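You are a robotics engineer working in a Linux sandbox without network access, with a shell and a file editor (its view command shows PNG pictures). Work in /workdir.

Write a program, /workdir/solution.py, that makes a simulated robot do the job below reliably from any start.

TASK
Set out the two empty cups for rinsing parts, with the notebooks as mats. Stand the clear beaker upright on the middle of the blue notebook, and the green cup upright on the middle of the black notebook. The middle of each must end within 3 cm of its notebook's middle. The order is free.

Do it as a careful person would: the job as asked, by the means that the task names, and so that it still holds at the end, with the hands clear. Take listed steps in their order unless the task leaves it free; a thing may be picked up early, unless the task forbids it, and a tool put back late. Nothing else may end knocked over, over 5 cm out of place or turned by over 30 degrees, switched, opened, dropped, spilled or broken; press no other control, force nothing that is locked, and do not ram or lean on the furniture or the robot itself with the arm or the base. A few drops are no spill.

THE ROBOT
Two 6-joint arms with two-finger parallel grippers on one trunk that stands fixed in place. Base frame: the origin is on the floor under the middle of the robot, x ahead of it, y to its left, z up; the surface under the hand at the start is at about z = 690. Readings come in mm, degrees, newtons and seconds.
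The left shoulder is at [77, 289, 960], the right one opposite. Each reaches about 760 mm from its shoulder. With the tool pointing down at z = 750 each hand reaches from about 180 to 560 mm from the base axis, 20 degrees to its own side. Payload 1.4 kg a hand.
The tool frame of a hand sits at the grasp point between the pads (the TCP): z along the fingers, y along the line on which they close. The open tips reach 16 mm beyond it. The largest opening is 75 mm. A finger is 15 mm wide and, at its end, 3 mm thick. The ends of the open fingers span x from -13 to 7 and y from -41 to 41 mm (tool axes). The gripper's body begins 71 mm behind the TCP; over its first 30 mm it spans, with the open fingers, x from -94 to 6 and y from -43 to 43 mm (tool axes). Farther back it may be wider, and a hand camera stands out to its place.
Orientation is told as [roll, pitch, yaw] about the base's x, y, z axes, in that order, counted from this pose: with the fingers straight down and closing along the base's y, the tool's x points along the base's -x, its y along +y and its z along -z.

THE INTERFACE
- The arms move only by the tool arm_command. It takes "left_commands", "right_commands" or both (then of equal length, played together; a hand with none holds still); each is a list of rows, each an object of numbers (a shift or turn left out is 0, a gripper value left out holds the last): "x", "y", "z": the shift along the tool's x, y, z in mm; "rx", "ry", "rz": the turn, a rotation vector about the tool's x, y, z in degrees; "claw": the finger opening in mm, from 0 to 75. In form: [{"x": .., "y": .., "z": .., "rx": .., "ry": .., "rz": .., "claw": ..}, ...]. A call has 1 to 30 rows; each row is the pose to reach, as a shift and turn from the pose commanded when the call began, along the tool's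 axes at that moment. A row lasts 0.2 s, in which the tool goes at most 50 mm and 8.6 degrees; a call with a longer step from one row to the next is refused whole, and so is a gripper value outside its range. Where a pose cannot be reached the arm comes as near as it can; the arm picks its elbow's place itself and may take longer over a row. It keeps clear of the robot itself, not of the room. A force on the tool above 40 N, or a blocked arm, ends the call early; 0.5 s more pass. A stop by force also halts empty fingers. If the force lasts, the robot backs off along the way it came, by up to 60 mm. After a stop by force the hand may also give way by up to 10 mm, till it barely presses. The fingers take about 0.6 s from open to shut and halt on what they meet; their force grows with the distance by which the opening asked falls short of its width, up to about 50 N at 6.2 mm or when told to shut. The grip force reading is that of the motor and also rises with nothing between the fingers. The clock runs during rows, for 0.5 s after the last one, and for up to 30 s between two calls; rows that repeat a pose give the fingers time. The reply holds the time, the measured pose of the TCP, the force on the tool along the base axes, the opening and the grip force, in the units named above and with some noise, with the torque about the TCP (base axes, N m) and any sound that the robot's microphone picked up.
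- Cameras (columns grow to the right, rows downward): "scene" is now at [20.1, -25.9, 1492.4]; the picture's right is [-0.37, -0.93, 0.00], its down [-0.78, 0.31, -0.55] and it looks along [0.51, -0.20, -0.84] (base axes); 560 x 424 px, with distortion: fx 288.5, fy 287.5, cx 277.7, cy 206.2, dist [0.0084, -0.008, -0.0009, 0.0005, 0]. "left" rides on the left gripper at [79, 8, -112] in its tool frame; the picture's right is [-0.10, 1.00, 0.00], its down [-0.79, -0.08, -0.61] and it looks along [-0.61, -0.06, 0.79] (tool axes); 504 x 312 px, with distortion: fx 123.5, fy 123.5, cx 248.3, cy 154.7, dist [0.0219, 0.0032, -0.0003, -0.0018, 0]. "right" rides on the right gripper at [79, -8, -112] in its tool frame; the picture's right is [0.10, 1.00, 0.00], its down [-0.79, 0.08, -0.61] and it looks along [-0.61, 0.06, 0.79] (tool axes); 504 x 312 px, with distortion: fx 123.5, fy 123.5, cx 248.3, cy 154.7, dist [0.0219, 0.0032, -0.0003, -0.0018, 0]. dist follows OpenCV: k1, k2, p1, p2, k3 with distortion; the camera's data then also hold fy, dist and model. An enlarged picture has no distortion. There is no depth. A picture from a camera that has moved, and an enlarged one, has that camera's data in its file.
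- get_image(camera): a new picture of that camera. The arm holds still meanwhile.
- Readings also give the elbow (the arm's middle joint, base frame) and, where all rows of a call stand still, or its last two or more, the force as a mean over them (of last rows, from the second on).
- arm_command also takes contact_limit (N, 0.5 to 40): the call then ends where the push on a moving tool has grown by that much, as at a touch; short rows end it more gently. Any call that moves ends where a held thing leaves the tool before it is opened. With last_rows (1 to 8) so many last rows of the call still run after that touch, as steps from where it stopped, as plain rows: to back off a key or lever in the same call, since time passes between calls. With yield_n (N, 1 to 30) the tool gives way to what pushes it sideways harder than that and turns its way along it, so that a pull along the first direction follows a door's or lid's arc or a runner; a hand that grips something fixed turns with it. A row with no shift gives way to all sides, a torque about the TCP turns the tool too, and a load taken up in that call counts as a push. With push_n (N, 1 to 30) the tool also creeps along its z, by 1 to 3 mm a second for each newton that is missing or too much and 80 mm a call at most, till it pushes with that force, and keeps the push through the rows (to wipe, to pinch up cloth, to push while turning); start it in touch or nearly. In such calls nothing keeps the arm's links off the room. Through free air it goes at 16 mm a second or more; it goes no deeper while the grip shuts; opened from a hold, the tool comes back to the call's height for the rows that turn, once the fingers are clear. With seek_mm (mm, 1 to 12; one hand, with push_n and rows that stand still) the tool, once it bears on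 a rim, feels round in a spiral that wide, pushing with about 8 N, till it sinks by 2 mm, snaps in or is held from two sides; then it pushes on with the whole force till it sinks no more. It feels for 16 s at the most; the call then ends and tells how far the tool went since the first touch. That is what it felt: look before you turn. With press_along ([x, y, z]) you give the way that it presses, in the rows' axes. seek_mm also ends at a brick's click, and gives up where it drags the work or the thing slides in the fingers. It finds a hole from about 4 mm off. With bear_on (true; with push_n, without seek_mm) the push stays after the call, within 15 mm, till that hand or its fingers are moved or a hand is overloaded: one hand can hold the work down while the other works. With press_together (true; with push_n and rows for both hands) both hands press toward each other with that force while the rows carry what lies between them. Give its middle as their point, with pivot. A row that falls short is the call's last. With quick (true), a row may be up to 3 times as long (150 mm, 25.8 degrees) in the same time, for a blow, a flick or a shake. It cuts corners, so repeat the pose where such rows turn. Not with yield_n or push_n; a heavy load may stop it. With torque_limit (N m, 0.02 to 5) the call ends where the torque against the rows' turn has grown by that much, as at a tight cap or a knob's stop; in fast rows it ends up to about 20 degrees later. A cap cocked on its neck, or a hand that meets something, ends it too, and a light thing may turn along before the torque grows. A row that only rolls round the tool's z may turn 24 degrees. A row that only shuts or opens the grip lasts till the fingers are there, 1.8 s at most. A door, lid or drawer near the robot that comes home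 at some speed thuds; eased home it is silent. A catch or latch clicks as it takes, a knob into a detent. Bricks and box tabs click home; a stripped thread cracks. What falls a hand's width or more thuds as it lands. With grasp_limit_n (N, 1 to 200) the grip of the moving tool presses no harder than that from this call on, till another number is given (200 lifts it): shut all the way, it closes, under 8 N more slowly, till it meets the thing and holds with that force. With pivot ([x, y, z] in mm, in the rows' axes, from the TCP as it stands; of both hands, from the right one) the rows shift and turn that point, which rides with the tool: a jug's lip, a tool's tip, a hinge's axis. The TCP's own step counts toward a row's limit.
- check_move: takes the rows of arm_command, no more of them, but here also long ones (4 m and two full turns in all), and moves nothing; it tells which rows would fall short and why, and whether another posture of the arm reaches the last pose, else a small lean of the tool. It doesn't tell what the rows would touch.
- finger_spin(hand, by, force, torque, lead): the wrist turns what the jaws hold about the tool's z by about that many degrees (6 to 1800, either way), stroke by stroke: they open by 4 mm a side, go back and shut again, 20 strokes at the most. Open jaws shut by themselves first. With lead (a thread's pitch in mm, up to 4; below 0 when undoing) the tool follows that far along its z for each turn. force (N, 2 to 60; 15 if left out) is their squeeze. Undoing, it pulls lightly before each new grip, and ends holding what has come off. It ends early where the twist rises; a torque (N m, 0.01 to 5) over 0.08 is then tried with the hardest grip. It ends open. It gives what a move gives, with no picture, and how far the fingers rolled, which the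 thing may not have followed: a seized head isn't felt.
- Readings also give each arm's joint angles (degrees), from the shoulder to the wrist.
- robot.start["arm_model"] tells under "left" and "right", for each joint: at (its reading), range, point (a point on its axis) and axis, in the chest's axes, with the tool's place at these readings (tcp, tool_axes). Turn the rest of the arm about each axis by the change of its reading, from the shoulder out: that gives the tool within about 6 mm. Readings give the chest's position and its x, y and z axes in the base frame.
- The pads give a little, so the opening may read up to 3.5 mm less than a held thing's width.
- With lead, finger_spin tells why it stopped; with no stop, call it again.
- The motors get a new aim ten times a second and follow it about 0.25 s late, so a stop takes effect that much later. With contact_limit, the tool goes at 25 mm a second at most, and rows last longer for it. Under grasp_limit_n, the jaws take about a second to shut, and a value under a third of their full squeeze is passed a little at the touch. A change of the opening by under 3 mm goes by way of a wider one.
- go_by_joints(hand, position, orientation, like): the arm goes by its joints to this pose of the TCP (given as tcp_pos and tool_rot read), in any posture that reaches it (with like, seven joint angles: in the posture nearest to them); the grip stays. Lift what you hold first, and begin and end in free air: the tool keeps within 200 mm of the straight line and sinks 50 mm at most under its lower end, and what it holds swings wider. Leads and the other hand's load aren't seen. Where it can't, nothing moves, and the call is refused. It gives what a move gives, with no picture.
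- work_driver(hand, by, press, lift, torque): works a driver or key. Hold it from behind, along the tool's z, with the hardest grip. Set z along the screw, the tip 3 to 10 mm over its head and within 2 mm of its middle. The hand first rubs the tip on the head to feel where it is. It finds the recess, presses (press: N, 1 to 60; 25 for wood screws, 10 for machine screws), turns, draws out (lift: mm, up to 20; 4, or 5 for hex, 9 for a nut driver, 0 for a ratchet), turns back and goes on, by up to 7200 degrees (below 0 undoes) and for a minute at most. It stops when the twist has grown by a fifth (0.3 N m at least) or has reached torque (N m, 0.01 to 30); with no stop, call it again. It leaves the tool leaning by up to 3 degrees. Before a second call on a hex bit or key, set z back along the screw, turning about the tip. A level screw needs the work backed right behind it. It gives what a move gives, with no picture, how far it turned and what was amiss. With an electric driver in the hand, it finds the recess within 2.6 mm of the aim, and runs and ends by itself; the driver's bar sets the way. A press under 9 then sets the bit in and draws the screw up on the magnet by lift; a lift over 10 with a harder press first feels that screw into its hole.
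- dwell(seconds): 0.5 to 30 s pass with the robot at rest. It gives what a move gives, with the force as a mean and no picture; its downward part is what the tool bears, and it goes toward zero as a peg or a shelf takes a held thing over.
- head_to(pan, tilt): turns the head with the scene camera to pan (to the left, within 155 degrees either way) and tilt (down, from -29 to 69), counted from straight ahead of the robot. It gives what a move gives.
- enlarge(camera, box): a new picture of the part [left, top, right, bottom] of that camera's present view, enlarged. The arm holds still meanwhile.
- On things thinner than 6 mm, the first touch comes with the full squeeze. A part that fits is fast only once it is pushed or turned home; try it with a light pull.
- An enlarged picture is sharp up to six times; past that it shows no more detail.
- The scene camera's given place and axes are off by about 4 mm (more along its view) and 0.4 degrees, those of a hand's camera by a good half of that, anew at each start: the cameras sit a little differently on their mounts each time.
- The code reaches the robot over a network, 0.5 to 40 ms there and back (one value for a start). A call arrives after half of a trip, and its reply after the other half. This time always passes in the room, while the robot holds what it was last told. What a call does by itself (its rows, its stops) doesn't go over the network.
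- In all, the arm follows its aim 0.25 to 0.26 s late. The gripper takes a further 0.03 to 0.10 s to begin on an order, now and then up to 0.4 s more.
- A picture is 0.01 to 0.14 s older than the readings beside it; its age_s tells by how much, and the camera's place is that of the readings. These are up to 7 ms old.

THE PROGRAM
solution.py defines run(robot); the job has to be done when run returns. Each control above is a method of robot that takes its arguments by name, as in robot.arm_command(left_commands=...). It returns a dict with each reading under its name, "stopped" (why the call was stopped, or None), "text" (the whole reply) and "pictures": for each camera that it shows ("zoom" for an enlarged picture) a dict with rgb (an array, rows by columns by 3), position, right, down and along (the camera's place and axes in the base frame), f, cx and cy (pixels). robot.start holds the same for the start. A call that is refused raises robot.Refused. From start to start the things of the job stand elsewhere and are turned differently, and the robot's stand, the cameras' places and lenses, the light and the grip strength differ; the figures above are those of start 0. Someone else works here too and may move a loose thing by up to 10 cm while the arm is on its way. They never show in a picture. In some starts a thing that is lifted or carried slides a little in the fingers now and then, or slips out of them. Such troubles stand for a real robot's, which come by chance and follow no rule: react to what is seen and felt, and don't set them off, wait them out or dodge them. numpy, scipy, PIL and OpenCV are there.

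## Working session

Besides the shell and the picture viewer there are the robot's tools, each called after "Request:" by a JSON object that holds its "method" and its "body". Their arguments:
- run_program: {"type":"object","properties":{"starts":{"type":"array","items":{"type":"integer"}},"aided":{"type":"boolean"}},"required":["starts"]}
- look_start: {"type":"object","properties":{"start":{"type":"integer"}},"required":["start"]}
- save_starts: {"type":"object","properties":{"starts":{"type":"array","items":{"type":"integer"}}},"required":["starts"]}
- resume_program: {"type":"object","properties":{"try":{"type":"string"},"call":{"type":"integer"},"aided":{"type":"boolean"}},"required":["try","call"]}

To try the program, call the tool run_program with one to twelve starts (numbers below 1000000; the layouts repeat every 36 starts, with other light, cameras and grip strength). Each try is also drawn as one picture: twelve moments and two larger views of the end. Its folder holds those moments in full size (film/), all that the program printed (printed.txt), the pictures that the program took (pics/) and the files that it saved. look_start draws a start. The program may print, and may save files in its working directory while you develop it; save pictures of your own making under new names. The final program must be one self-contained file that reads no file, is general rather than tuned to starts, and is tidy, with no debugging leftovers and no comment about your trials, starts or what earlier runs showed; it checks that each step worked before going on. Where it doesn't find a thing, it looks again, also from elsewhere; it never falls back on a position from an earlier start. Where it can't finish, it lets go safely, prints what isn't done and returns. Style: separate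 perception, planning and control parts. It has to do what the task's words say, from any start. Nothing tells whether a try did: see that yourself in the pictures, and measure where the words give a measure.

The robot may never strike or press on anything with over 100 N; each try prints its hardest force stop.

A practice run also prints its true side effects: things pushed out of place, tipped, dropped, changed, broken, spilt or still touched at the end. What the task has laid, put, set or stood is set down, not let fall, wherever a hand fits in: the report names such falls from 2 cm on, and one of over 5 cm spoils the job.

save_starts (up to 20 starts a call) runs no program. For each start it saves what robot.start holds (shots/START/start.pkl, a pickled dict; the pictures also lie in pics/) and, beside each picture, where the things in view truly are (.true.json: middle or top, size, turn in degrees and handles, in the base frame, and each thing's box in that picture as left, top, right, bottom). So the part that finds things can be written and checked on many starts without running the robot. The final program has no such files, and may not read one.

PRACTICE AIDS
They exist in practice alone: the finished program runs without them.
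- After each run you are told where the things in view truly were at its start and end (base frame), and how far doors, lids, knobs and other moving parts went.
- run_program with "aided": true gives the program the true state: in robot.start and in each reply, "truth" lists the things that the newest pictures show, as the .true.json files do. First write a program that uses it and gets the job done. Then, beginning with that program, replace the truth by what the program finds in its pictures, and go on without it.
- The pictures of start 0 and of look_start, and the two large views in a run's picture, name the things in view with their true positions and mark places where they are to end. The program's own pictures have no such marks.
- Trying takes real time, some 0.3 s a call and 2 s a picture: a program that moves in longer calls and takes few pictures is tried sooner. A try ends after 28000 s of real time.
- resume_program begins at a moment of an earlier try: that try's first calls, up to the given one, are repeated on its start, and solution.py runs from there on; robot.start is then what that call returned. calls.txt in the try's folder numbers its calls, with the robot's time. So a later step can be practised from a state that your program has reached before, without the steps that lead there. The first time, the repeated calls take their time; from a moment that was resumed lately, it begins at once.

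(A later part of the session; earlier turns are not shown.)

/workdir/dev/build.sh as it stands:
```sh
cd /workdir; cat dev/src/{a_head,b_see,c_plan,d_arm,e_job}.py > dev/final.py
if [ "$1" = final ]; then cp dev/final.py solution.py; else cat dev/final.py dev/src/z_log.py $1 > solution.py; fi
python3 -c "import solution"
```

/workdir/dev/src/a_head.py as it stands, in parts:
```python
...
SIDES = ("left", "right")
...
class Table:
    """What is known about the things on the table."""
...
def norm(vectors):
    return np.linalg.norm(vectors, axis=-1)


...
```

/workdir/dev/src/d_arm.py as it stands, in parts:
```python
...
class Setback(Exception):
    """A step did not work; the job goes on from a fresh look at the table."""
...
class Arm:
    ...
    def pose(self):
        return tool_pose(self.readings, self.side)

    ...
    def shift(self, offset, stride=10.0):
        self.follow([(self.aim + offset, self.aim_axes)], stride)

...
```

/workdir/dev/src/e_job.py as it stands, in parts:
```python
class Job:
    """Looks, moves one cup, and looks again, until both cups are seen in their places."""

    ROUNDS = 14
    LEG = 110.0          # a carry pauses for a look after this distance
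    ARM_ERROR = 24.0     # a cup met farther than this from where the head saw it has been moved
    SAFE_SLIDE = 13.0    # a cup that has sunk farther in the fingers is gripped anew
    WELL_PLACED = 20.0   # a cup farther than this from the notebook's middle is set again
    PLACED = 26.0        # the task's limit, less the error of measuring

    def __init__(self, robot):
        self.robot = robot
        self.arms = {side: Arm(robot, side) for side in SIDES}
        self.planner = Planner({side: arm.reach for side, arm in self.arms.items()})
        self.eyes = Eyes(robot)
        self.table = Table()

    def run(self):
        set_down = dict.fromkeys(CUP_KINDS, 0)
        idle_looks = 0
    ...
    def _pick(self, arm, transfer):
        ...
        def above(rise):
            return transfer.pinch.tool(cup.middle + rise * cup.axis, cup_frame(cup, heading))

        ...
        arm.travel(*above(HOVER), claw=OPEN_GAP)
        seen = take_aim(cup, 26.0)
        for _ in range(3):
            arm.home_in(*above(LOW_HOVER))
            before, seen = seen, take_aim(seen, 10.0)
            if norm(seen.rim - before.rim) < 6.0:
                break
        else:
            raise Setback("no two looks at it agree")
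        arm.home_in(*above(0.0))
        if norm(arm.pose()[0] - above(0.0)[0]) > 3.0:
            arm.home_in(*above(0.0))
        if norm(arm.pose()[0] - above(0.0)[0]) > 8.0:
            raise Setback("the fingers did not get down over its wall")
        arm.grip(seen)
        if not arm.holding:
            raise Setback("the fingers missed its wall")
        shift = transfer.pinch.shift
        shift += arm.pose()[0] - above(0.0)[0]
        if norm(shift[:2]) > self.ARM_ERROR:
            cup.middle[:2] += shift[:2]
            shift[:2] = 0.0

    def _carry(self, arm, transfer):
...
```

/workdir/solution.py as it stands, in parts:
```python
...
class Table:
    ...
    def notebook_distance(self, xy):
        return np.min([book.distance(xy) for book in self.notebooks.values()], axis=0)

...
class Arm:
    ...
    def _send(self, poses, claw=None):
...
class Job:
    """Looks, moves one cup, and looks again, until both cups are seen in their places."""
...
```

```bash
cd /workdir && python3 dev/summ.py 015 | cut -c1-260; for s in 246 239; do echo == $s; grep -v "touch_down" runs/015_start$s/out.txt | awk '/PLAN clear/{p=1} /PLAN green/{p=0} p' | cut -c1-130 | head -60; done
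```

```text
015_start206 miss 6 4 z 750 741 calls 139 | 7 5
    clear beaker right 35 1 cost 13 : <<clear beaker: it is not where it was seen>>
    clear beaker right 42 1 cost 14 : [32 grip g7.4 t1] [33 _hold g7.0 t3]
    green cup left 48 1 cost 25 : [88 grip g4.4 t0] [126 touch g4.4 t3]
015_start210 miss 4 7 z 750 741 calls 124 | 3 8
    clear beaker right 54 1 cost 66 : [19 grip g8.1 t0] [26 _hold g7.8 t1] [38 _hold g7.8 t4] [57 touch g7.8 t7]
    green cup right 48 1 cost 28 : [77 grip g5.9 t0] [91 _hold g5.9 t3]
015_start211 miss 13 5 z 750 741 calls 122 | 10 9
    clear beaker right 42 -1 cost 16 : [19 grip g7.4 t1]
    green cup left 35 1 cost 9 : [74 grip g4.5 t1]
015_start213 miss 14 9 z 750 741 calls 119 | 14 8
    clear beaker right 42 1 cost 19 : [19 grip g7.7 t0] [20 _hold g7.5 t3] [27 _hold g5.3 t2] [34 _hold g5.1 t6]
    green cup left 35 -1 cost 14 : [73 grip g5.1 t1] [80 _hold g4.8 t2]
015_start215 miss 9 13 z 750 741 calls 116 | 4 14
    clear beaker right 28 1 cost 7 : [19 grip g6.3 t1]
    green cup right 48 -1 cost 29 : [69 grip g5.2 t0] [83 _hold g5.1 t5] [89 _hold g5.1 t8]
015_start217 miss 13 15 z 750 741 calls 122 | 7 17
    clear beaker right 48 -1 cost 21 : [20 grip g7.7 t1]
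    green cup left 35 1 cost 8 : [80 grip g5.3 t1]
015_start229 miss 6 10 z 750 741 calls 119 | 8 10
    clear beaker right 48 -1 cost 19 : [19 grip g9.2 t0] [20 _hold g8.8 t2]
    green cup left 48 -1 cost 18 : [74 grip g6.5 t0] [87 _hold g5.9 t3]
015_start230 miss 19 3 z 750 741 calls 121 | 17 4
    clear beaker right 42 1 cost 16 : [19 grip g8.6 t0] [20 _hold g5.8 t7] [54 touch g5.8 t10]
    green cup left 42 1 cost 14 : [74 grip g5.8 t1] [93 _hold g5.0 t5]
015_start239 miss 21 16 z 750 741 calls 177 | 19 16
    green cup left 48 1 cost 22 : [19 grip g4.9 t2] [27 _hold g4.4 t5] [39 _hold g4.2 t8]
    clear beaker left 48 1 cost 20 : [79 grip g7.1 t1]
    clear beaker left 48 1 cost 11 : [134 grip g6.5 t2]
015_start243 miss 10 10 z 750 741 calls 128 | 5 10
    clear beaker right 48 1 cost 22 : [19 grip g7.0 t1] [27 _hold g6.6 t0]
    green cup left 28 1 cost 8 : [81 grip g4.3 t1]
015_start246 miss 24 9 z 750 741 calls 145 | 25 8
    clear beaker right 54 1 cost 62 : [20 grip g10.4 t0] [21 _hold g7.0 t7] [27 _watc g6.7 t7] [34 _hold g6.7 t11] [46 _hold g6.7 t14]
    green cup right 48 1 cost 25 : [80 grip g6.7 t2] [108 touch g6.3 t2]
015_start282 miss 11 10 z 750 741 calls 128 | 11 10
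    clear beaker right 54 1 cost 51 : [20 grip g7.9 t1] [21 _hold g6.1 t3] [35 _hold g6.1 t6] [59 touch g6.1 t9]
    green cup right 48 -1 cost 22 : [81 grip g5.0 t1] [101 _hold g4.8 t4]
== 246
PLAN clear beaker right 54 1 cost 62
  sight 0,12,-1 lean -1,-2 q 0.78
   15 home_in aim 403,-142,820 lag 2,0,4 gap 50.0 410,-176,737 tilt 0
  sight 1,0,-1 lean 0,-2 q 0.75
   18 home_in aim 404,-141,774 lag -1,-1,1 gap 50.0 410,-176,737 tilt 0
   19 home_in aim 407,-141,778 lag -3,-1,-1 gap 50.0 410,-176,737 tilt 0
   20 grip aim 407,-141,778 lag -2,-1,-1 gap 10.4 413,-174,738 tilt 0
   21 _hold_at aim 405,-141,801 lag -4,-1,-6 gap 7.0 418,-175,756 tilt 7
update 24 c:414,-183,760/0,0 g:425,31,729/-1,0 blue:782,-350 black:685,-28 bot:505,-538
  sight 7,1,5 lean -6,-2 q 0.57
   27 _watch_grip aim 392,-143,802 lag -5,-3,-8 gap 6.7 404,-179,754 tilt 7
   28 _hold_at aim 480,-180,802 lag -6,1,-2 gap 6.7 489,-211,761 tilt 9
update 31 c:500,-222,760/-1,0 g:425,32,728/-1,0 blue:782,-350 black:685,-28 bot:505,-538
  sight -1,0,4 lean -11,-2 q 0.56
   34 _hold_at aim 575,-222,802 lag -6,1,-2 gap 6.7 582,-251,761 tilt 11
update 37 c:594,-265,761/-3,0 g:425,31,729/-1,1 blue:782,-350 black:685,-28 bot:505,-538
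  sight -1,-2,6 lean -13,-3 q 0.63
   40 _hold_at aim 669,-264,816 lag -5,3,-2 gap 6.7 677,-292,774 tilt 12
update 43 c:688,-307,775/-4,-1 g:425,31,729/-1,1 blue:782,-350 black:685,-28 bot:505,-538
  sight 1,-1,6 lean -13,-2 q 0.73
   46 _hold_at aim 763,-307,816 lag -5,4,-3 gap 6.7 772,-334,772 tilt 14
update 49 c:782,-350,776/-6,-1 g:425,31,729/-1,1 blue:782,-350 black:685,-28 bot:505,-538
  sight -4,2,7 lean -15,-2 q 0.72
   62 release aim 763,-307,795 lag 6,3,5 gap 49.6 786,-323,754 tilt 7
   63 let_go aim 763,-307,850 lag -3,3,-14 gap 49.6 790,-318,750 tilt 0
survey 72 c:799,-331,750/0,0 g:424,31,728/0,0 blue:782,-350 black:685,-28 bot:505,-538
== 239
PLAN clear beaker left 48 1 cost 20
  sight 14,-18,10 lean -2,4 q 0.81
   74 home_in aim 419,89,826 lag 0,3,2 gap 50.2 397,80,737 tilt 0
  sight -2,-1,0 lean -2,4 q 0.81
   77 home_in aim 419,85,783 lag 2,0,5 gap 50.2 398,79,737 tilt 0
   78 home_in aim 417,88,780 lag 1,-3,4 gap 50.2 398,79,737 tilt 0
   79 grip aim 417,88,780 lag 1,-2,4 gap 7.1 404,68,738 tilt 1
   80 _hold_at aim 419,86,810 lag -8,4,-10 gap 7.1 394,74,752 tilt 1
   81 rise_to aim 419,86,817 lag -8,4,-10 gap 7.1 395,74,759 tilt 1
update 84 c:401,61,760/0,0 g:700,396,743/3,3 blue:698,142 black:705,412 bot:492,-178
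  sight 7,-9,4 lean -1,3 q 0.51
   87 _watch_grip aim 411,95,818 lag -4,0,-8 gap 7.0 390,78,763 tilt 1
   88 _hold_at aim 504,124,811 lag -5,1,-3 gap 7.0 485,103,761 tilt 1
update 91 c:500,88,760/0,0 g:701,396,743/1,4 blue:698,142 black:705,412 bot:492,-178
  sight 0,-1,5 lean -3,2 q 0.63
   94 _hold_at aim 599,151,824 lag -5,1,-1 gap 7.0 582,126,775 tilt 1
update 97 c:599,115,772/0,0 g:701,396,743/1,4 blue:698,142 black:705,412 bot:492,-175
  sight 1,-1,6 lean -3,2 q 0.55
   100 _hold_at aim 696,179,824 lag -4,0,-2 gap 7.0 681,150,774 tilt 0
update 103 c:698,142,772/0,0 g:701,396,743/1,4 blue:698,142 black:705,412 bot:492,-178
  sight 0,0,7 lean -4,2 q 0.56
   116 release aim 696,179,795 lag 1,-2,3 gap 50.0 687,149,750 tilt 0
   117 let_go aim 696,179,850 lag -4,0,-15 gap 50.0 687,149,750 tilt 0
survey 126 c:676,153,750/0,0 g:701,397,741/0,0 blue:698,142 black:705,412 bot:492,-178
PLAN clear beaker left 48 1 cost 11
  sight 21,-11,11 lean -3,3 q 0.90
   130 home_in aim 705,171,832 lag 0,2,7 gap 50.0 687,149,750 tilt 0
  sight -1,2,0 lean -3,3 q 0.82
   133 home_in aim 705,170,792 lag 2,1,8 gap 50.0 687,149,750 tilt 0
   134 grip aim 705,170,792 lag 4,0,9 gap 6.5 702,141,752 tilt 2
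   135 _hold_at aim 709,170,826 lag -8,2,-22 gap 6.3 691,143,753 tilt 3
   136 rise_to aim 709,170,833 lag -8,2,-24 gap 6.3 691,143,758 tilt 3
   137 rise_to aim 709,170,840 lag -7,3,-23 gap 6.3 691,143,765 tilt 3
   138 rise_to aim 709,170,847 lag -6,2,-24 gap 6.3 692,143,772 tilt 3
update 141 c:701,140,772/0,0 g:701,397,741/0,0 blue:698,142 black:705,412 bot:492,-178
  sight 9,-4,8 lean -2,4 q 0.55
   144 _watch_grip aim 699,175,845 lag -6,0,-18 gap 6.3 683,144,775 tilt 3
   145 _hold_at aim 696,177,824 lag -5,-1,-13 gap 6.3 680,145,760 tilt 2
   146 rise_to aim 696,177,831 lag -6,-1,-20 gap 6.3 680,146,760 tilt 3
   147 rise_to aim 696,177,838 lag -7,0,-21 gap 6.3 679,146,766 tilt 3
update 150 c:698,142,772/0,0 g:701,397,741/0,0 blue:698,142 black:705,412 bot:492,-178
  sight 1,1,6 lean -2,5 q 0.59
   166 release aim 696,177,798 lag 0,-1,3 gap 50.3 691,145,750 tilt 0
   167 let_go aim 696,177,853 lag -2,0,-13 gap 50.3 691,145,750 tilt 0
survey 176 c:680,149,750/0,0 g:701,397,741/0,0 blue:698,142 black:705,412 bot:492,-178
Done: the clear beaker stands 19 mm from the blue notebook's middle.
Done: the green cup stands 16 mm from the black notebook's middle.
```

```bash
cd /workdir && python3 - <<'E'
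def sub(f,a,b):
    s=open(f).read(); assert s.count(a)==1,(f,a,s.count(a)); open(f,'w').write(s.replace(a,b))
f='dev/src/e_job.py'
sub(f,'''    ARM_ERROR = 24.0     # a cup met farther than this from where the head saw it has been moved
''','''    ARM_ERROR = 19.0     # a cup met farther than this from where the head saw it may have been moved
''')
sub(f,'''        self.table = Table()

''','''        self.table = Table()
        self.last_offset = dict.fromkeys(SIDES, np.zeros(2))

''')
sub(f,'''            raise Setback("no two looks at it agree")
''','''            raise Setback("no two looks at it agree")
        self._check_unmoved(arm.side, (seen.rim - cup.rim)[:2])
''')
sub(f,'''        shift = transfer.pinch.shift
        shift += arm.pose()[0] - above(0.0)[0]
        if norm(shift[:2]) > self.ARM_ERROR:
            cup.middle[:2] += shift[:2]
            shift[:2] = 0.0
''','''        transfer.pinch.shift += arm.pose()[0] - above(0.0)[0]

    def _check_unmoved(self, side, offset):
        """An offset between the views of head and hand is the arm's own if it is small or recurs."""
        last, self.last_offset[side] = self.last_offset[side], offset
        if min(norm(offset), norm(offset - last)) > self.ARM_ERROR:
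            raise Setback("it may have been moved")
''')
E
bash dev/build.sh
```

```text
(no output)
```

Request:
{"method": "run_program", "body": {"starts": [239,275,246,318,253,250,251,252,254,255,256,257], "aided": true}}

```text
start 239: the program ran to its end; ended at 159 s after 152 calls; force stops 0; side effects: none; picture: runs/016_start239/film.png
truly, at the start (base frame, mm): lab beaker middle [397.0, 80.0, 737.0], turned -40.0 degrees; log book middle [709.0, 134.0, 696.0], turned 48.0 degrees; scrap cup middle [396.0, 217.0, 728.0], turned 120.0 degrees; notebook middle [720.0, 410.0, 696.0], turned 138.0 degrees; rinse bottle cap middle [500.0, -182.0, 819.0], turned -90.0 degrees; rinse bottle middle [500.0, -182.0, 758.0], turned -90.0 degrees
truly, at the end (base frame, mm): lab beaker middle [701.0, 123.0, 750.0], turned 9.0 degrees; log book middle [709.0, 134.0, 696.0], turned 48.0 degrees; scrap cup middle [720.0, 394.0, 741.0], turned -164.0 degrees; notebook middle [720.0, 410.0, 696.0], turned 138.0 degrees; teaching panel stop button middle [557.0, 720.0, 772.0], slid to 0.0 (shut 0.0, open 5.0); rinse bottle cap middle [500.0, -182.0, 819.0], turned -90.0 degrees
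truly, parts that move: teaching panel stop button slides from 0 (shut) to 5 (open) mm: 0 at the start, 0 to 0 on the way, 0 at the end; robot stop box button slides from 0 (shut) to 5 (open) mm: 0 at the start, 0 to 0 on the way, 0 at the end; spare teaching panel stop button slides from 0 (shut) to 5 (open) mm: 0 at the start, 0 to 0 on the way, 0 at the end

start 275: the program ran to its end; ended at 144 s after 136 calls; force stops 0; side effects: none; picture: runs/016_start275/film.png
truly, at the start (base frame, mm): lab beaker middle [397.0, 80.0, 737.0], turned -40.0 degrees; log book middle [709.0, 134.0, 696.0], turned 48.0 degrees; scrap cup middle [396.0, 217.0, 728.0], turned 120.0 degrees; notebook middle [720.0, 410.0, 696.0], turned 138.0 degrees; rinse bottle cap middle [500.0, -182.0, 819.0], turned -90.0 degrees; rinse bottle middle [500.0, -182.0, 758.0], turned -90.0 degrees
truly, at the end (base frame, mm): lab beaker middle [704.0, 127.0, 750.0], turned -18.0 degrees; log book middle [709.0, 134.0, 696.0], turned 48.0 degrees; scrap cup middle [724.0, 408.0, 741.0], turned 167.0 degrees; notebook middle [720.0, 410.0, 696.0], turned 138.0 degrees; teaching panel stop button middle [557.0, 720.0, 772.0], slid to 0.0 (shut 0.0, open 5.0); rinse bottle cap middle [500.0, -182.0, 819.0], turned -90.0 degrees
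truly, parts that move: teaching panel stop button slides from 0 (shut) to 5 (open) mm: 0 at the start, 0 to 0 on the way, 0 at the end; robot stop box button slides from 0 (shut) to 5 (open) mm: 0 at the start, 0 to 0 on the way, 0 at the end; spare teaching panel stop button slides from 0 (shut) to 5 (open) mm: 0 at the start, 0 to 0 on the way, 0 at the end

start 246: the program ran to its end; ended at 131 s after 126 calls; force stops 0; side effects: none; picture: runs/016_start246/film.png
truly, at the start (base frame, mm): lab beaker middle [410.0, -176.0, 737.0], turned 137.0 degrees; log book middle [777.0, -338.0, 696.0], turned 173.0 degrees; scrap cup middle [419.0, 38.0, 728.0], turned -78.0 degrees; notebook middle [680.0, -20.0, 696.0], turned 178.0 degrees
truly, at the end (base frame, mm): lab beaker middle [779.0, -326.0, 750.0], turned 155.0 degrees; log book middle [777.0, -338.0, 696.0], turned 173.0 degrees; scrap cup middle [681.0, -10.0, 741.0], turned -56.0 degrees; notebook middle [680.0, -20.0, 696.0], turned 178.0 degrees; rinse bottle cap middle [500.0, -526.0, 819.0], turned -90.0 degrees; rinse bottle middle [500.0, -526.0, 758.0], turned -90.0 degrees; teaching panel stop button middle [557.0, 620.0, 772.0], slid to 0.0 (shut 0.0, open 5.0); teaching panel middle [497.0, 722.0, 730.0], turned -86.0 degrees
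truly, parts that move: teaching panel stop button slides from 0 (shut) to 5 (open) mm: 0 at the start, 0 to 0 on the way, 0 at the end; spare teaching panel stop button slides from 0 (shut) to 5 (open) mm: 0 at the start, 0 to 0 on the way, 0 at the end

start 318: the program ran to its end; ended at 128 s after 124 calls; force stops 0; side effects: none; picture: runs/016_start318/film.png
truly, at the start (base frame, mm): lab beaker middle [410.0, -176.0, 737.0], turned 137.0 degrees; log book middle [777.0, -338.0, 696.0], turned 173.0 degrees; scrap cup middle [419.0, 38.0, 728.0], turned -78.0 degrees; notebook middle [680.0, -20.0, 696.0], turned 178.0 degrees; rinse bottle cap middle [500.0, -526.0, 819.0], turned -90.0 degrees; rinse bottle middle [500.0, -526.0, 758.0], turned -90.0 degrees
truly, at the end (base frame, mm): lab beaker middle [769.0, -338.0, 750.0], turned 104.0 degrees; log book middle [777.0, -338.0, 696.0], turned 173.0 degrees; scrap cup middle [674.0, -14.0, 741.0], turned -79.0 degrees; notebook middle [680.0, -20.0, 696.0], turned 178.0 degrees; rinse bottle cap middle [500.0, -526.0, 819.0], turned -90.0 degrees; rinse bottle middle [500.0, -526.0, 758.0], turned -90.0 degrees; teaching panel stop button middle [557.0, 620.0, 772.0], slid to 0.0 (shut 0.0, open 5.0); teaching panel middle [497.0, 722.0, 730.0], turned -86.0 degrees
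truly, parts that move: teaching panel stop button slides from 0 (shut) to 5 (open) mm: 0 at the start, 0 to 0 on the way, 0 at the end; spare teaching panel stop button slides from 0 (shut) to 5 (open) mm: 0 at the start, 0 to 0 on the way, 0 at the end

start 253: the program ran to its end; ended at 159 s after 149 calls; force stops 0; side effects: none; picture: runs/016_start253/film.png
truly, at the start (base frame, mm): lab beaker middle [400.0, -139.0, 737.0], turned -137.0 degrees; log book middle [718.0, -320.0, 696.0], turned 83.0 degrees; scrap cup middle [408.0, 7.0, 728.0], turned 9.0 degrees; notebook middle [579.0, 4.0, 696.0], turned -20.0 degrees; rinse bottle cap middle [500.0, -542.0, 819.0], turned -90.0 degrees; rinse bottle middle [500.0, -542.0, 758.0], turned -90.0 degrees
truly, at the end (base frame, mm): lab beaker middle [711.0, -314.0, 750.0], turned -147.0 degrees; log book middle [718.0, -320.0, 696.0], turned 83.0 degrees; scrap cup middle [573.0, -7.0, 741.0], turned -11.0 degrees; notebook middle [579.0, 4.0, 696.0], turned -20.0 degrees; rinse bottle cap middle [500.0, -542.0, 819.0], turned -90.0 degrees; rinse bottle middle [500.0, -542.0, 758.0], turned -90.0 degrees; teaching panel stop button middle [557.0, 670.0, 772.0], slid to 0.0 (shut 0.0, open 5.0); teaching panel middle [497.0, 772.0, 730.0], turned -86.0 degrees
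truly, parts that move: teaching panel stop button slides from 0 (shut) to 5 (open) mm: 0 at the start, 0 to 0 on the way, 0 at the end

start 250: the program ran to its end; ended at 131 s after 127 calls; force stops 0; side effects: none; picture: runs/016_start250/film.png
truly, at the start (base frame, mm): lab beaker middle [366.0, 146.0, 737.0], turned 32.0 degrees; log book middle [623.0, 56.0, 696.0], turned 109.0 degrees; scrap cup middle [427.0, 410.0, 728.0], turned -92.0 degrees; notebook middle [685.0, 367.0, 696.0], turned -87.0 degrees; rinse bottle cap middle [450.0, -184.0, 819.0], turned -90.0 degrees; rinse bottle middle [450.0, -184.0, 758.0], turned -90.0 degrees
truly, at the end (base frame, mm): lab beaker middle [620.0, 60.0, 750.0], turned -12.0 degrees; log book middle [623.0, 56.0, 696.0], turned 109.0 degrees; scrap cup middle [689.0, 373.0, 741.0], turned -59.0 degrees; notebook middle [685.0, 367.0, 696.0], turned -87.0 degrees; teaching panel stop button middle [507.0, 720.0, 772.0], slid to 0.0 (shut 0.0, open 5.0); rinse bottle cap middle [450.0, -184.0, 819.0], turned -90.0 degrees; rinse bottle middle [450.0, -184.0, 758.0], turned -90.0 degrees; teaching panel middle [447.0, 822.0, 730.0], turned -86.0 degrees
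truly, parts that move: teaching panel stop button slides from 0 (shut) to 5 (open) mm: 0 at the start, 0 to 0 on the way, 0 at the end; spare teaching panel stop button slides from 0 (shut) to 5 (open) mm: 0 at the start, 0 to 0 on the way, 0 at the end; robot stop box button slides from 0 (shut) to 5 (open) mm: 0 at the start, 0 to 0 on the way, 0 at the end

start 251: the program ran to its end; ended at 117 s after 114 calls; force stops 0; side effects: none; picture: runs/016_start251/film.png
truly, at the start (base frame, mm): lab beaker middle [477.0, -209.0, 737.0], turned 12.0 degrees; log book middle [617.0, -359.0, 696.0], turned 89.0 degrees; scrap cup middle [409.0, -52.0, 728.0], turned -77.0 degrees; notebook middle [726.0, -95.0, 696.0], turned -84.0 degrees; rinse bottle cap middle [500.0, -595.0, 819.0], turned -90.0 degrees
truly, at the end (base frame, mm): lab beaker middle [613.0, -349.0, 750.0], turned 8.0 degrees; log book middle [617.0, -359.0, 696.0], turned 89.0 degrees; scrap cup middle [725.0, -87.0, 741.0], turned -126.0 degrees; notebook middle [726.0, -95.0, 696.0], turned -84.0 degrees; rinse bottle cap middle [500.0, -595.0, 819.0], turned -90.0 degrees; rinse bottle middle [500.0, -595.0, 758.0], turned -90.0 degrees; teaching panel stop button middle [556.0, 620.0, 772.0], slid to 0.0 (shut 0.0, open 5.0); teaching panel middle [497.0, 722.0, 730.0], turned -86.0 degrees
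truly, parts that move: teaching panel stop button slides from 0 (shut) to 5 (open) mm: 0 at the start, 0 to 0 on the way, 0 at the end; spare teaching panel stop button slides from 0 (shut) to 5 (open) mm: 0 at the start, 0 to 0 on the way, 0 at the end

start 252: the program ran to its end; ended at 119 s after 120 calls; force stops 0; side effects: none; picture: runs/016_start252/film.png
truly, at the start (base frame, mm): lab beaker middle [470.0, -136.0, 737.0], turned 103.0 degrees; log book middle [639.0, -292.0, 696.0], turned 177.0 degrees; scrap cup middle [323.0, 57.0, 728.0], turned 20.0 degrees; notebook middle [607.0, 14.0, 696.0], turned 82.0 degrees; rinse bottle cap middle [400.0, -506.0, 819.0], turned -90.0 degrees; rinse bottle middle [400.0, -506.0, 758.0], turned -90.0 degrees
truly, at the end (base frame, mm): lab beaker middle [634.0, -283.0, 750.0], turned 83.0 degrees; log book middle [639.0, -292.0, 696.0], turned 177.0 degrees; scrap cup middle [604.0, 0.0, 741.0], turned 8.0 degrees; notebook middle [607.0, 14.0, 696.0], turned 82.0 degrees; rinse bottle cap middle [400.0, -506.0, 819.0], turned -90.0 degrees; rinse bottle middle [400.0, -506.0, 758.0], turned -90.0 degrees; teaching panel stop button middle [457.0, 670.0, 772.0], slid to 0.0 (shut 0.0, open 5.0); teaching panel middle [397.0, 772.0, 730.0], turned -86.0 degrees
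truly, parts that move: teaching panel stop button slides from 0 (shut) to 5 (open) mm: 0 at the start, 0 to 0 on the way, 0 at the end; spare teaching panel stop button slides from 0 (shut) to 5 (open) mm: 0 at the start, 0 to 0 on the way, 0 at the end

start 254: the program ran to its end; ended at 132 s after 127 calls; force stops 0; side effects: none; picture: runs/016_start254/film.png
truly, at the start (base frame, mm): lab beaker middle [396.0, -302.0, 737.0], turned -135.0 degrees; log book middle [631.0, -346.0, 696.0], turned -70.0 degrees; scrap cup middle [359.0, 130.0, 728.0], turned -169.0 degrees; notebook middle [542.0, 68.0, 696.0], turned 7.0 degrees; rinse bottle cap middle [450.0, -468.0, 819.0], turned -90.0 degrees; rinse bottle middle [450.0, -468.0, 758.0], turned -90.0 degrees
truly, at the end (base frame, mm): lab beaker middle [632.0, -338.0, 750.0], turned -159.0 degrees; log book middle [631.0, -346.0, 696.0], turned -70.0 degrees; scrap cup middle [546.0, 68.0, 741.0], turned -156.0 degrees; notebook middle [542.0, 68.0, 696.0], turned 7.0 degrees; rinse bottle cap middle [450.0, -468.0, 819.0], turned -90.0 degrees; rinse bottle middle [450.0, -468.0, 758.0], turned -90.0 degrees; teaching panel stop button middle [507.0, 620.0, 772.0], slid to 0.0 (shut 0.0, open 5.0); teaching panel middle [447.0, 722.0, 730.0], turned -86.0 degrees
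truly, parts that move: teaching panel stop button slides from 0 (shut) to 5 (open) mm: 0 at the start, 0 to 0 on the way, 0 at the end

start 255: the program ran to its end; ended at 120 s after 116 calls; force stops 0; side effects: none; picture: runs/016_start255/film.png
truly, at the start (base frame, mm): lab beaker middle [421.0, -154.0, 737.0], turned 105.0 degrees; log book middle [628.0, -235.0, 696.0], turned 98.0 degrees; scrap cup middle [439.0, -27.0, 728.0], turned 41.0 degrees; notebook middle [655.0, 168.0, 696.0], turned 44.0 degrees; rinse bottle cap middle [500.0, -469.0, 819.0], turned -90.0 degrees; rinse bottle middle [500.0, -469.0, 758.0], turned -90.0 degrees
truly, at the end (base frame, mm): lab beaker middle [628.0, -232.0, 750.0], turned 98.0 degrees; log book middle [628.0, -235.0, 696.0], turned 98.0 degrees; scrap cup middle [653.0, 155.0, 741.0], turned 96.0 degrees; notebook middle [655.0, 168.0, 696.0], turned 44.0 degrees; rinse bottle cap middle [500.0, -469.0, 819.0], turned -90.0 degrees; rinse bottle middle [500.0, -469.0, 758.0], turned -90.0 degrees; teaching panel stop button middle [557.0, 670.0, 772.0], slid to 0.0 (shut 0.0, open 5.0); teaching panel middle [497.0, 772.0, 730.0], turned -86.0 degrees
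truly, parts that move: teaching panel stop button slides from 0 (shut) to 5 (open) mm: 0 at the start, 0 to 0 on the way, 0 at the end; spare teaching panel stop button slides from 0 (shut) to 5 (open) mm: 0 at the start, 0 to 0 on the way, 0 at the end

start 256: the program ran to its end; ended at 138 s after 131 calls; force stops 0; side effects: none; picture: runs/016_start256/film.png
truly, at the start (base frame, mm): lab beaker middle [337.0, -207.0, 737.0], turned 175.0 degrees; log book middle [647.0, -350.0, 696.0], turned -11.0 degrees; scrap cup middle [390.0, -89.0, 728.0], turned -110.0 degrees; notebook middle [659.0, -32.0, 696.0], turned -141.0 degrees; rinse bottle cap middle [450.0, -514.0, 819.0], turned -90.0 degrees; rinse bottle middle [450.0, -514.0, 758.0], turned -90.0 degrees
truly, at the end (base frame, mm): lab beaker middle [655.0, -348.0, 750.0], turned 166.0 degrees; log book middle [647.0, -350.0, 696.0], turned -11.0 degrees; scrap cup middle [665.0, -30.0, 741.0], turned -98.0 degrees; notebook middle [659.0, -32.0, 696.0], turned -141.0 degrees; rinse bottle cap middle [450.0, -514.0, 819.0], turned -90.0 degrees; rinse bottle middle [450.0, -514.0, 758.0], turned -90.0 degrees; teaching panel stop button middle [507.0, 670.0, 772.0], slid to 0.0 (shut 0.0, open 5.0); teaching panel middle [447.0, 772.0, 730.0], turned -86.0 degrees
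truly, parts that move: teaching panel stop button slides from 0 (shut) to 5 (open) mm: 0 at the start, 0 to 0 on the way, 0 at the end; spare teaching panel stop button slides from 0 (shut) to 5 (open) mm: 0 at the start, 0 to 0 on the way, 0 at the end

start 257: the program ran to its end; ended at 128 s after 127 calls; force stops 0; side effects: none; picture: runs/016_start257/film.png
truly, at the start (base frame, mm): lab beaker middle [360.0, -265.0, 737.0], turned 59.0 degrees; log book middle [664.0, -179.0, 696.0], turned -118.0 degrees; scrap cup middle [348.0, -69.0, 728.0], turned 5.0 degrees; notebook middle [594.0, 200.0, 696.0], turned -21.0 degrees; rinse bottle cap middle [400.0, -437.0, 819.0], turned -90.0 degrees; rinse bottle middle [400.0, -437.0, 758.0], turned -90.0 degrees
truly, at the end (base frame, mm): lab beaker middle [657.0, -177.0, 750.0], turned 70.0 degrees; log book middle [664.0, -179.0, 696.0], turned -118.0 degrees; scrap cup middle [600.0, 203.0, 741.0], turned 49.0 degrees; notebook middle [594.0, 200.0, 696.0], turned -21.0 degrees; rinse bottle cap middle [400.0, -437.0, 819.0], turned -90.0 degrees; rinse bottle middle [400.0, -437.0, 758.0], turned -90.0 degrees; teaching panel stop button middle [456.0, 720.0, 772.0], slid to 0.0 (shut 0.0, open 5.0); teaching panel middle [397.0, 822.0, 730.0], turned -86.0 degrees
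truly, parts that move: teaching panel stop button slides from 0 (shut) to 5 (open) mm: 0 at the start, 0 to 0 on the way, 0 at the end; spare teaching panel stop button slides from 0 (shut) to 5 (open) mm: 0 at the start, 0 to 0 on the way, 0 at the end
```

```bash
cd /workdir && python3 dev/summ.py 016 | cut -c1-220
```

```text
016_start239 miss 14 16 z 750 741 calls 153 | 17 17
    green cup left 48 1 cost 22 : <<green cup: it is not where it was seen>>
    green cup left 42 1 cost 20 : <<green cup: it may have been moved>>
    green cup left 48 1 cost 22 : [52 grip g5.3 t2]
    clear beaker left 48 1 cost 20 : [105 grip g7.1 t2] [113 _watc g5.4 t4] [114 _hold g4.4 t6]
016_start246 miss 12 10 z 750 741 calls 127 | 10 9
    clear beaker right 54 1 cost 62 : [20 grip g10.4 t1] [21 _hold g7.0 t6] [34 _hold g7.0 t9] [46 _hold g7.0 t12]
    green cup right 48 1 cost 25 : [79 grip g5.5 t1] [94 _hold g5.5 t4]
016_start250 miss 5 7 z 750 741 calls 128 | 2 8
    clear beaker left 35 1 cost 11 : <<clear beaker: it is not where it was seen>>
    clear beaker left 35 -1 cost 10 : [32 grip g7.0 t1] [47 _hold g6.8 t4]
    green cup left 35 1 cost 12 : [81 grip g4.6 t1] [115 touch g4.6 t4]
016_start251 miss 11 8 z 750 741 calls 115 | 8 9
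    clear beaker right 28 1 cost 7 : [19 grip g5.9 t1]
    green cup right 48 -1 cost 31 : [69 grip g5.6 t1] [70 _hold g5.3 t2] [89 _hold g5.3 t6]
016_start252 miss 10 14 z 750 741 calls 121 | 9 16
    clear beaker right 28 1 cost 8 : [19 grip g6.6 t0]
    green cup left 35 -1 cost 12 : [74 grip g5.5 t1]
016_start253 miss 9 13 z 750 741 calls 150 | 7 15
    green cup left 28 1 cost 6 : <<green cup: it may have been moved>>
    clear beaker right 42 -1 cost 20 : <<clear beaker: it is not where it was seen>>
    clear beaker right 42 1 cost 19 : [51 grip g7.3 t1] [70 _hold g7.1 t6] [76 _watc g7.1 t3] [85 touch g7.1 t6]
    green cup left 28 -1 cost 6 : [109 grip g4.8 t1] [123 _hold g4.8 t5]
016_start254 miss 8 4 z 750 741 calls 128 | 10 2
    clear beaker right 28 -1 cost 9 : [19 grip g7.2 t0]
    green cup left 20 1 cost 6 : <<green cup: it is not where it was seen>>
    green cup left 20 -1 cost 5 : [87 grip g4.6 t0] [100 _hold g4.3 t1]
016_start255 miss 3 13 z 750 741 calls 117 | 2 15
    green cup left 35 1 cost 11 : [20 grip g4.8 t1]
    clear beaker right 28 1 cost 7 : [76 grip g7.1 t1] [77 _hold g5.3 t1]
016_start256 miss 8 6 z 750 741 calls 132 | 6 8
    clear beaker right 35 -1 cost 13 : <<clear beaker: it is not where it was seen>>
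    clear beaker right 35 1 cost 12 : [32 grip g7.4 t1]
    green cup right 48 1 cost 19 : [86 grip g6.0 t1]
016_start257 miss 7 7 z 750 741 calls 128 | 8 5
    clear beaker right 35 1 cost 12 : [19 grip g7.2 t1]
    green cup left 20 1 cost 11 : [74 grip g4.2 t1]
016_start275 miss 9 4 z 750 741 calls 137 | 10 6
    green cup left 48 1 cost 23 : [19 grip g5.3 t0] [26 _hold g5.0 t3]
    clear beaker left 48 1 cost 22 : <<clear beaker: it is not where it was seen>>
    clear beaker left 48 -1 cost 22 : [90 grip g7.3 t0] [91 _hold g7.3 t3] [98 _hold g7.0 t1]
016_start318 miss 8 8 z 750 741 calls 125 | 6 6
    clear beaker right 54 1 cost 51 : [20 grip g8.5 t0] [21 _hold g8.2 t1] [33 _hold g8.2 t4] [57 touch g8.2 t7]
    green cup right 48 1 cost 22 : [78 grip g6.1 t1]
```

```bash
cd /workdir && cat > dev/src/x_drop.py <<'E'

_dropped = set()
_hold = Job._hold_at
def _drop_hold(arm, transfer, stances):
    k = transfer.pinch.kind
    if k not in _dropped and len(stances) > 1:
        edge = np.random.default_rng(int(abs(stances[0, 0]) * 100)).uniform(-15, 30)
        near = np.nonzero(transfer.table.notebook_distance(stances[:, :2]) < edge)[0]
        if len(near):
            _dropped.add(k)
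            _hold(arm, transfer, stances[:near[0] + 1])
            arm._send([(arm.aim, arm.aim_axes)] * 2, 24.0)
            raise Setback('TEST drop at %.0f' % transfer.table.notebook_distance(stances[near[0], :2]))
    _hold(arm, transfer, stances)
Job._hold_at = staticmethod(_drop_hold)
E
bash dev/build.sh dev/src/x_drop.py; tail -3 solution.py
```

```text
            raise Setback('TEST drop at %.0f' % transfer.table.notebook_distance(stances[near[0], :2]))
    _hold(arm, transfer, stances)
Job._hold_at = staticmethod(_drop_hold)
```

Request:
{"method": "run_program", "body": {"starts": [1,4,9,14,23,26], "aided": true}}

```text
start 1: the program ran to its end; ended at 194 s after 209 calls; force stops 0; side effects: beaker tipped; lab beaker was let fall 4 cm into its place; picture: runs/017_start1/film.png
truly, at the start (base frame, mm): lab beaker middle [400.0, -139.0, 737.0], turned -137.0 degrees; log book middle [718.0, -320.0, 696.0], turned 83.0 degrees; scrap cup middle [408.0, 7.0, 728.0], turned 9.0 degrees; notebook middle [579.0, 4.0, 696.0], turned -20.0 degrees; rinse bottle cap middle [500.0, -542.0, 819.0], turned -90.0 degrees; rinse bottle middle [500.0, -542.0, 758.0], turned -90.0 degrees
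truly, at the end (base frame, mm): lab beaker middle [502.0, -258.0, 727.0], turned -146.0 degrees; log book middle [718.0, -320.0, 696.0], turned 83.0 degrees; scrap cup middle [577.0, -3.0, 741.0], turned 24.0 degrees; notebook middle [579.0, 4.0, 696.0], turned -20.0 degrees; rinse bottle cap middle [500.0, -542.0, 819.0], turned -90.0 degrees; rinse bottle middle [500.0, -542.0, 758.0], turned -90.0 degrees; teaching panel stop button middle [557.0, 670.0, 772.0], slid to 0.0 (shut 0.0, open 5.0); teaching panel middle [497.0, 772.0, 730.0], turned -86.0 degrees
truly, parts that move: teaching panel stop button slides from 0 (shut) to 5 (open) mm: 0 at the start, 0 to 0 on the way, 0 at the end

start 4: the program ran to its end; ended at 182 s after 167 calls; force stops 0; side effects: none; picture: runs/017_start4/film.png
truly, at the start (base frame, mm): lab beaker middle [337.0, -207.0, 737.0], turned 175.0 degrees; log book middle [647.0, -350.0, 696.0], turned -11.0 degrees; scrap cup middle [390.0, -89.0, 728.0], turned -110.0 degrees; notebook middle [659.0, -32.0, 696.0], turned -141.0 degrees; rinse bottle cap middle [450.0, -514.0, 819.0], turned -90.0 degrees; rinse bottle middle [450.0, -514.0, 758.0], turned -90.0 degrees
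truly, at the end (base frame, mm): lab beaker middle [649.0, -349.0, 750.0], turned 153.0 degrees; log book middle [647.0, -350.0, 696.0], turned -11.0 degrees; scrap cup middle [662.0, -31.0, 741.0], turned -105.0 degrees; notebook middle [659.0, -32.0, 696.0], turned -141.0 degrees; rinse bottle cap middle [450.0, -514.0, 819.0], turned -90.0 degrees; rinse bottle middle [450.0, -514.0, 758.0], turned -90.0 degrees; teaching panel stop button middle [506.0, 670.0, 772.0], slid to 0.0 (shut 0.0, open 5.0); teaching panel middle [447.0, 772.0, 730.0], turned -86.0 degrees
truly, parts that move: teaching panel stop button slides from 0 (shut) to 5 (open) mm: 0 at the start, 0 to 0 on the way, 0 at the end; spare teaching panel stop button slides from 0 (shut) to 5 (open) mm: 0 at the start, 0 to 0 on the way, 0 at the end

start 9: the program ran to its end; ended at 185 s after 170 calls; force stops 0; side effects: none; picture: runs/017_start9/film.png
truly, at the start (base frame, mm): lab beaker middle [394.0, -47.0, 737.0], turned -179.0 degrees; log book middle [491.0, -274.0, 696.0], turned -84.0 degrees; scrap cup middle [395.0, 81.0, 728.0], turned -60.0 degrees; notebook middle [612.0, 150.0, 696.0], turned -25.0 degrees; rinse bottle cap middle [450.0, -420.0, 819.0], turned -90.0 degrees; rinse bottle middle [450.0, -420.0, 758.0], turned -90.0 degrees
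truly, at the end (base frame, mm): lab beaker middle [497.0, -275.0, 750.0], turned 176.0 degrees; log book middle [491.0, -274.0, 696.0], turned -84.0 degrees; scrap cup middle [621.0, 145.0, 741.0], turned -52.0 degrees; notebook middle [612.0, 150.0, 696.0], turned -25.0 degrees; rinse bottle cap middle [450.0, -420.0, 819.0], turned -90.0 degrees; rinse bottle middle [450.0, -420.0, 758.0], turned -90.0 degrees; teaching panel stop button middle [506.0, 670.0, 772.0], slid to 0.0 (shut 0.0, open 5.0); teaching panel middle [447.0, 772.0, 730.0], turned -86.0 degrees
truly, parts that move: teaching panel stop button slides from 0 (shut) to 5 (open) mm: 0 at the start, 0 to 0 on the way, 0 at the end; spare teaching panel stop button slides from 0 (shut) to 5 (open) mm: 0 at the start, 0 to 0 on the way, 0 at the end

start 14: the program ran to its end; ended at 219 s after 196 calls; force stops 0; side effects: none; picture: runs/017_start14/film.png
truly, at the start (base frame, mm): lab beaker middle [395.0, -142.0, 737.0], turned 167.0 degrees; log book middle [690.0, -175.0, 696.0], turned 7.0 degrees; scrap cup middle [424.0, 12.0, 728.0], turned 56.0 degrees; notebook middle [670.0, 113.0, 696.0], turned 145.0 degrees; rinse bottle cap middle [500.0, -430.0, 819.0], turned -90.0 degrees; rinse bottle middle [500.0, -430.0, 758.0], turned -90.0 degrees
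truly, at the end (base frame, mm): lab beaker middle [681.0, -168.0, 750.0], turned 157.0 degrees; log book middle [690.0, -175.0, 696.0], turned 8.0 degrees; scrap cup middle [669.0, 119.0, 741.0], turned 110.0 degrees; notebook middle [670.0, 113.0, 696.0], turned 145.0 degrees; rinse bottle cap middle [500.0, -430.0, 819.0], turned -90.0 degrees; rinse bottle middle [500.0, -430.0, 758.0], turned -90.0 degrees; teaching panel stop button middle [557.0, 670.0, 772.0], slid to 0.0 (shut 0.0, open 5.0); teaching panel middle [497.0, 772.0, 730.0], turned -86.0 degrees
truly, parts that move: teaching panel stop button slides from 0 (shut) to 5 (open) mm: 0 at the start, 0 to 0 on the way, 0 at the end; spare teaching panel stop button slides from 0 (shut) to 5 (open) mm: 0 at the start, 0 to 0 on the way, 0 at the end

start 23: the program ran to its end; ended at 197 s after 220 calls; force stops 0; side effects: beaker tipped; picture: runs/017_start23/film.png
truly, at the start (base frame, mm): lab beaker middle [397.0, 80.0, 737.0], turned -40.0 degrees; log book middle [709.0, 134.0, 696.0], turned 48.0 degrees; scrap cup middle [396.0, 217.0, 728.0], turned 120.0 degrees; notebook middle [720.0, 410.0, 696.0], turned 138.0 degrees; rinse bottle cap middle [500.0, -182.0, 819.0], turned -90.0 degrees; rinse bottle middle [500.0, -182.0, 758.0], turned -90.0 degrees
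truly, at the end (base frame, mm): lab beaker middle [512.0, 68.0, 723.0], turned -42.0 degrees; log book middle [709.0, 134.0, 696.0], turned 48.0 degrees; scrap cup middle [721.0, 404.0, 741.0], turned 173.0 degrees; notebook middle [720.0, 410.0, 696.0], turned 138.0 degrees; teaching panel stop button middle [557.0, 720.0, 772.0], slid to 0.0 (shut 0.0, open 5.0); rinse bottle cap middle [500.0, -182.0, 819.0], turned -90.0 degrees
truly, parts that move: teaching panel stop button slides from 0 (shut) to 5 (open) mm: 0 at the start, 0 to 0 on the way, 0 at the end; spare teaching panel stop button slides from 0 (shut) to 5 (open) mm: 0 at the start, 0 to 0 on the way, 0 at the end; robot stop box button slides from 0 (shut) to 5 (open) mm: 0 at the start, 0 to 0 on the way, 0 at the end

start 26: the program ran to its end; ended at 214 s after 195 calls; force stops 0; side effects: none; picture: runs/017_start26/film.png
truly, at the start (base frame, mm): lab beaker middle [374.0, -204.0, 737.0], turned 115.0 degrees; log book middle [665.0, -192.0, 696.0], turned -34.0 degrees; scrap cup middle [348.0, 168.0, 728.0], turned 2.0 degrees; notebook middle [695.0, 42.0, 696.0], turned 95.0 degrees; rinse bottle cap middle [450.0, -357.0, 819.0], turned -90.0 degrees; rinse bottle middle [450.0, -357.0, 758.0], turned -90.0 degrees
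truly, at the end (base frame, mm): lab beaker middle [669.0, -189.0, 750.0], turned 163.0 degrees; log book middle [665.0, -192.0, 696.0], turned -34.0 degrees; scrap cup middle [692.0, 44.0, 741.0], turned 40.0 degrees; notebook middle [695.0, 42.0, 696.0], turned 95.0 degrees; rinse bottle cap middle [450.0, -357.0, 819.0], turned -90.0 degrees; rinse bottle middle [450.0, -357.0, 758.0], turned -90.0 degrees; teaching panel stop button middle [507.0, 620.0, 772.0], slid to 0.0 (shut 0.0, open 5.0); teaching panel middle [447.0, 722.0, 730.0], turned -86.0 degrees
truly, parts that move: teaching panel stop button slides from 0 (shut) to 5 (open) mm: 0 at the start, 0 to 0 on the way, 0 at the end; spare teaching panel stop button slides from 0 (shut) to 5 (open) mm: 0 at the start, 0 to 0 on the way, 0 at the end
```

```bash
cd /workdir && python3 dev/summ.py 017 | cut -c1-240
```

```text
017_start1 miss 225 7 z 727 741 calls 210 | Not done: the clear beaker is not seen upright on the blue notebook's middle. 8
    clear beaker right 48 -1 cost 24 : [20 grip g6.9 t1] [28 _watc g6.6 t2] [43 _drop g23.7 t89] <<clear beaker: TEST drop at 21>>
    green cup left 35 1 cost 8 : [81 grip g5.1 t1] [90 _drop g24.1 t13] <<green cup: TEST drop at 11>> [91 let_g g24.1 t20]
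    green cup left 35 -1 cost 6 : [108 grip g5.1 t18] [109 _hold g5.1 t6]
017_start4 miss 2 3 z 750 741 calls 168 | 2 6
    clear beaker right 28 -1 cost 12 : [19 grip g6.9 t0] [39 _drop g24.0 t9] <<clear beaker: TEST drop at 9>> [40 let_g g24.0 t20]
    clear beaker right 28 1 cost 5 : [57 grip g6.6 t19] [58 _hold g6.6 t2]
    green cup right 42 1 cost 15 : [100 grip g5.7 t1] [115 _drop g23.7 t14] <<green cup: TEST drop at 10>> [116 let_g g23.7 t17]
    green cup right 42 -1 cost 11 : [133 grip g6.0 t19] [134 _hold g6.0 t3]
017_start9 miss 6 10 z 750 741 calls 171 | 4 9
    green cup left 28 1 cost 8 : [19 grip g5.3 t0] [33 _drop g24.2 t0] <<green cup: TEST drop at 0>>
    clear beaker right 20 1 cost 7 : [51 grip g6.0 t0] [66 _hold g5.4 t2] [74 _drop g24.4 t0] <<clear beaker: TEST drop at -11>>
    clear beaker right 28 1 cost 3 : [92 grip g6.4 t0] [99 _hold g4.2 t4]
    green cup left 28 -1 cost 4 : [135 grip g4.8 t0]
017_start14 miss 11 6 z 750 741 calls 197 | 14 5
    clear beaker right 42 1 cost 16 : <<clear beaker: it is not where it was seen>>
    clear beaker right 42 -1 cost 15 : [32 grip g7.4 t1] [53 _hold g7.0 t0] [54 _drop g24.2 t17] <<clear beaker: TEST drop at 5>>
    clear beaker right 42 1 cost 12 : [72 grip g7.4 t16] [73 _hold g7.4 t2]
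    green cup left 42 1 cost 14 : [120 grip g5.1 t0] [135 _drop g23.8 t9] <<green cup: TEST drop at 5>> [136 let_g g23.8 t19]
    green cup left 42 -1 cost 10 : [154 grip g5.5 t21] [155 _hold g5.5 t4] [184 touch g5.5 t7]
017_start23 miss 208 6 z 723 741 calls 221 | Not done: the clear beaker is not seen upright on the blue notebook's middle. 8
    green cup left 48 1 cost 24 : [19 grip g5.2 t1] [27 _hold g4.9 t1] [40 _drop g24.1 t11] <<green cup: TEST drop at 6>> [41 let_g g24.1 t16]
    clear beaker left 48 1 cost 24 : [58 grip g7.5 t0] [59 _hold g4.6 t1] [74 _drop g23.5 t89] <<clear beaker: TEST drop at 20>>
    green cup left 48 -1 cost 18 : [112 grip g5.2 t18] [113 _hold g4.9 t1]
017_start26 miss 5 4 z 750 741 calls 196 | 4 3
    clear beaker right 35 1 cost 12 : <<clear beaker: it is not where it was seen>>
    clear beaker right 35 1 cost 16 : [32 grip g6.4 t1] [46 _drop g24.4 t13] <<clear beaker: TEST drop at 16>>
    clear beaker right 35 -1 cost 10 : [65 grip g6.2 t15] [66 _hold g6.0 t3]
    green cup left 48 -1 cost 26 : [115 grip g5.3 t1] [135 _drop g24.4 t18] <<green cup: TEST drop at -5>>
    green cup left 48 1 cost 21 : [154 grip g4.6 t15] [155 _hold g4.6 t4] [167 _hold g4.6 t1]
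```

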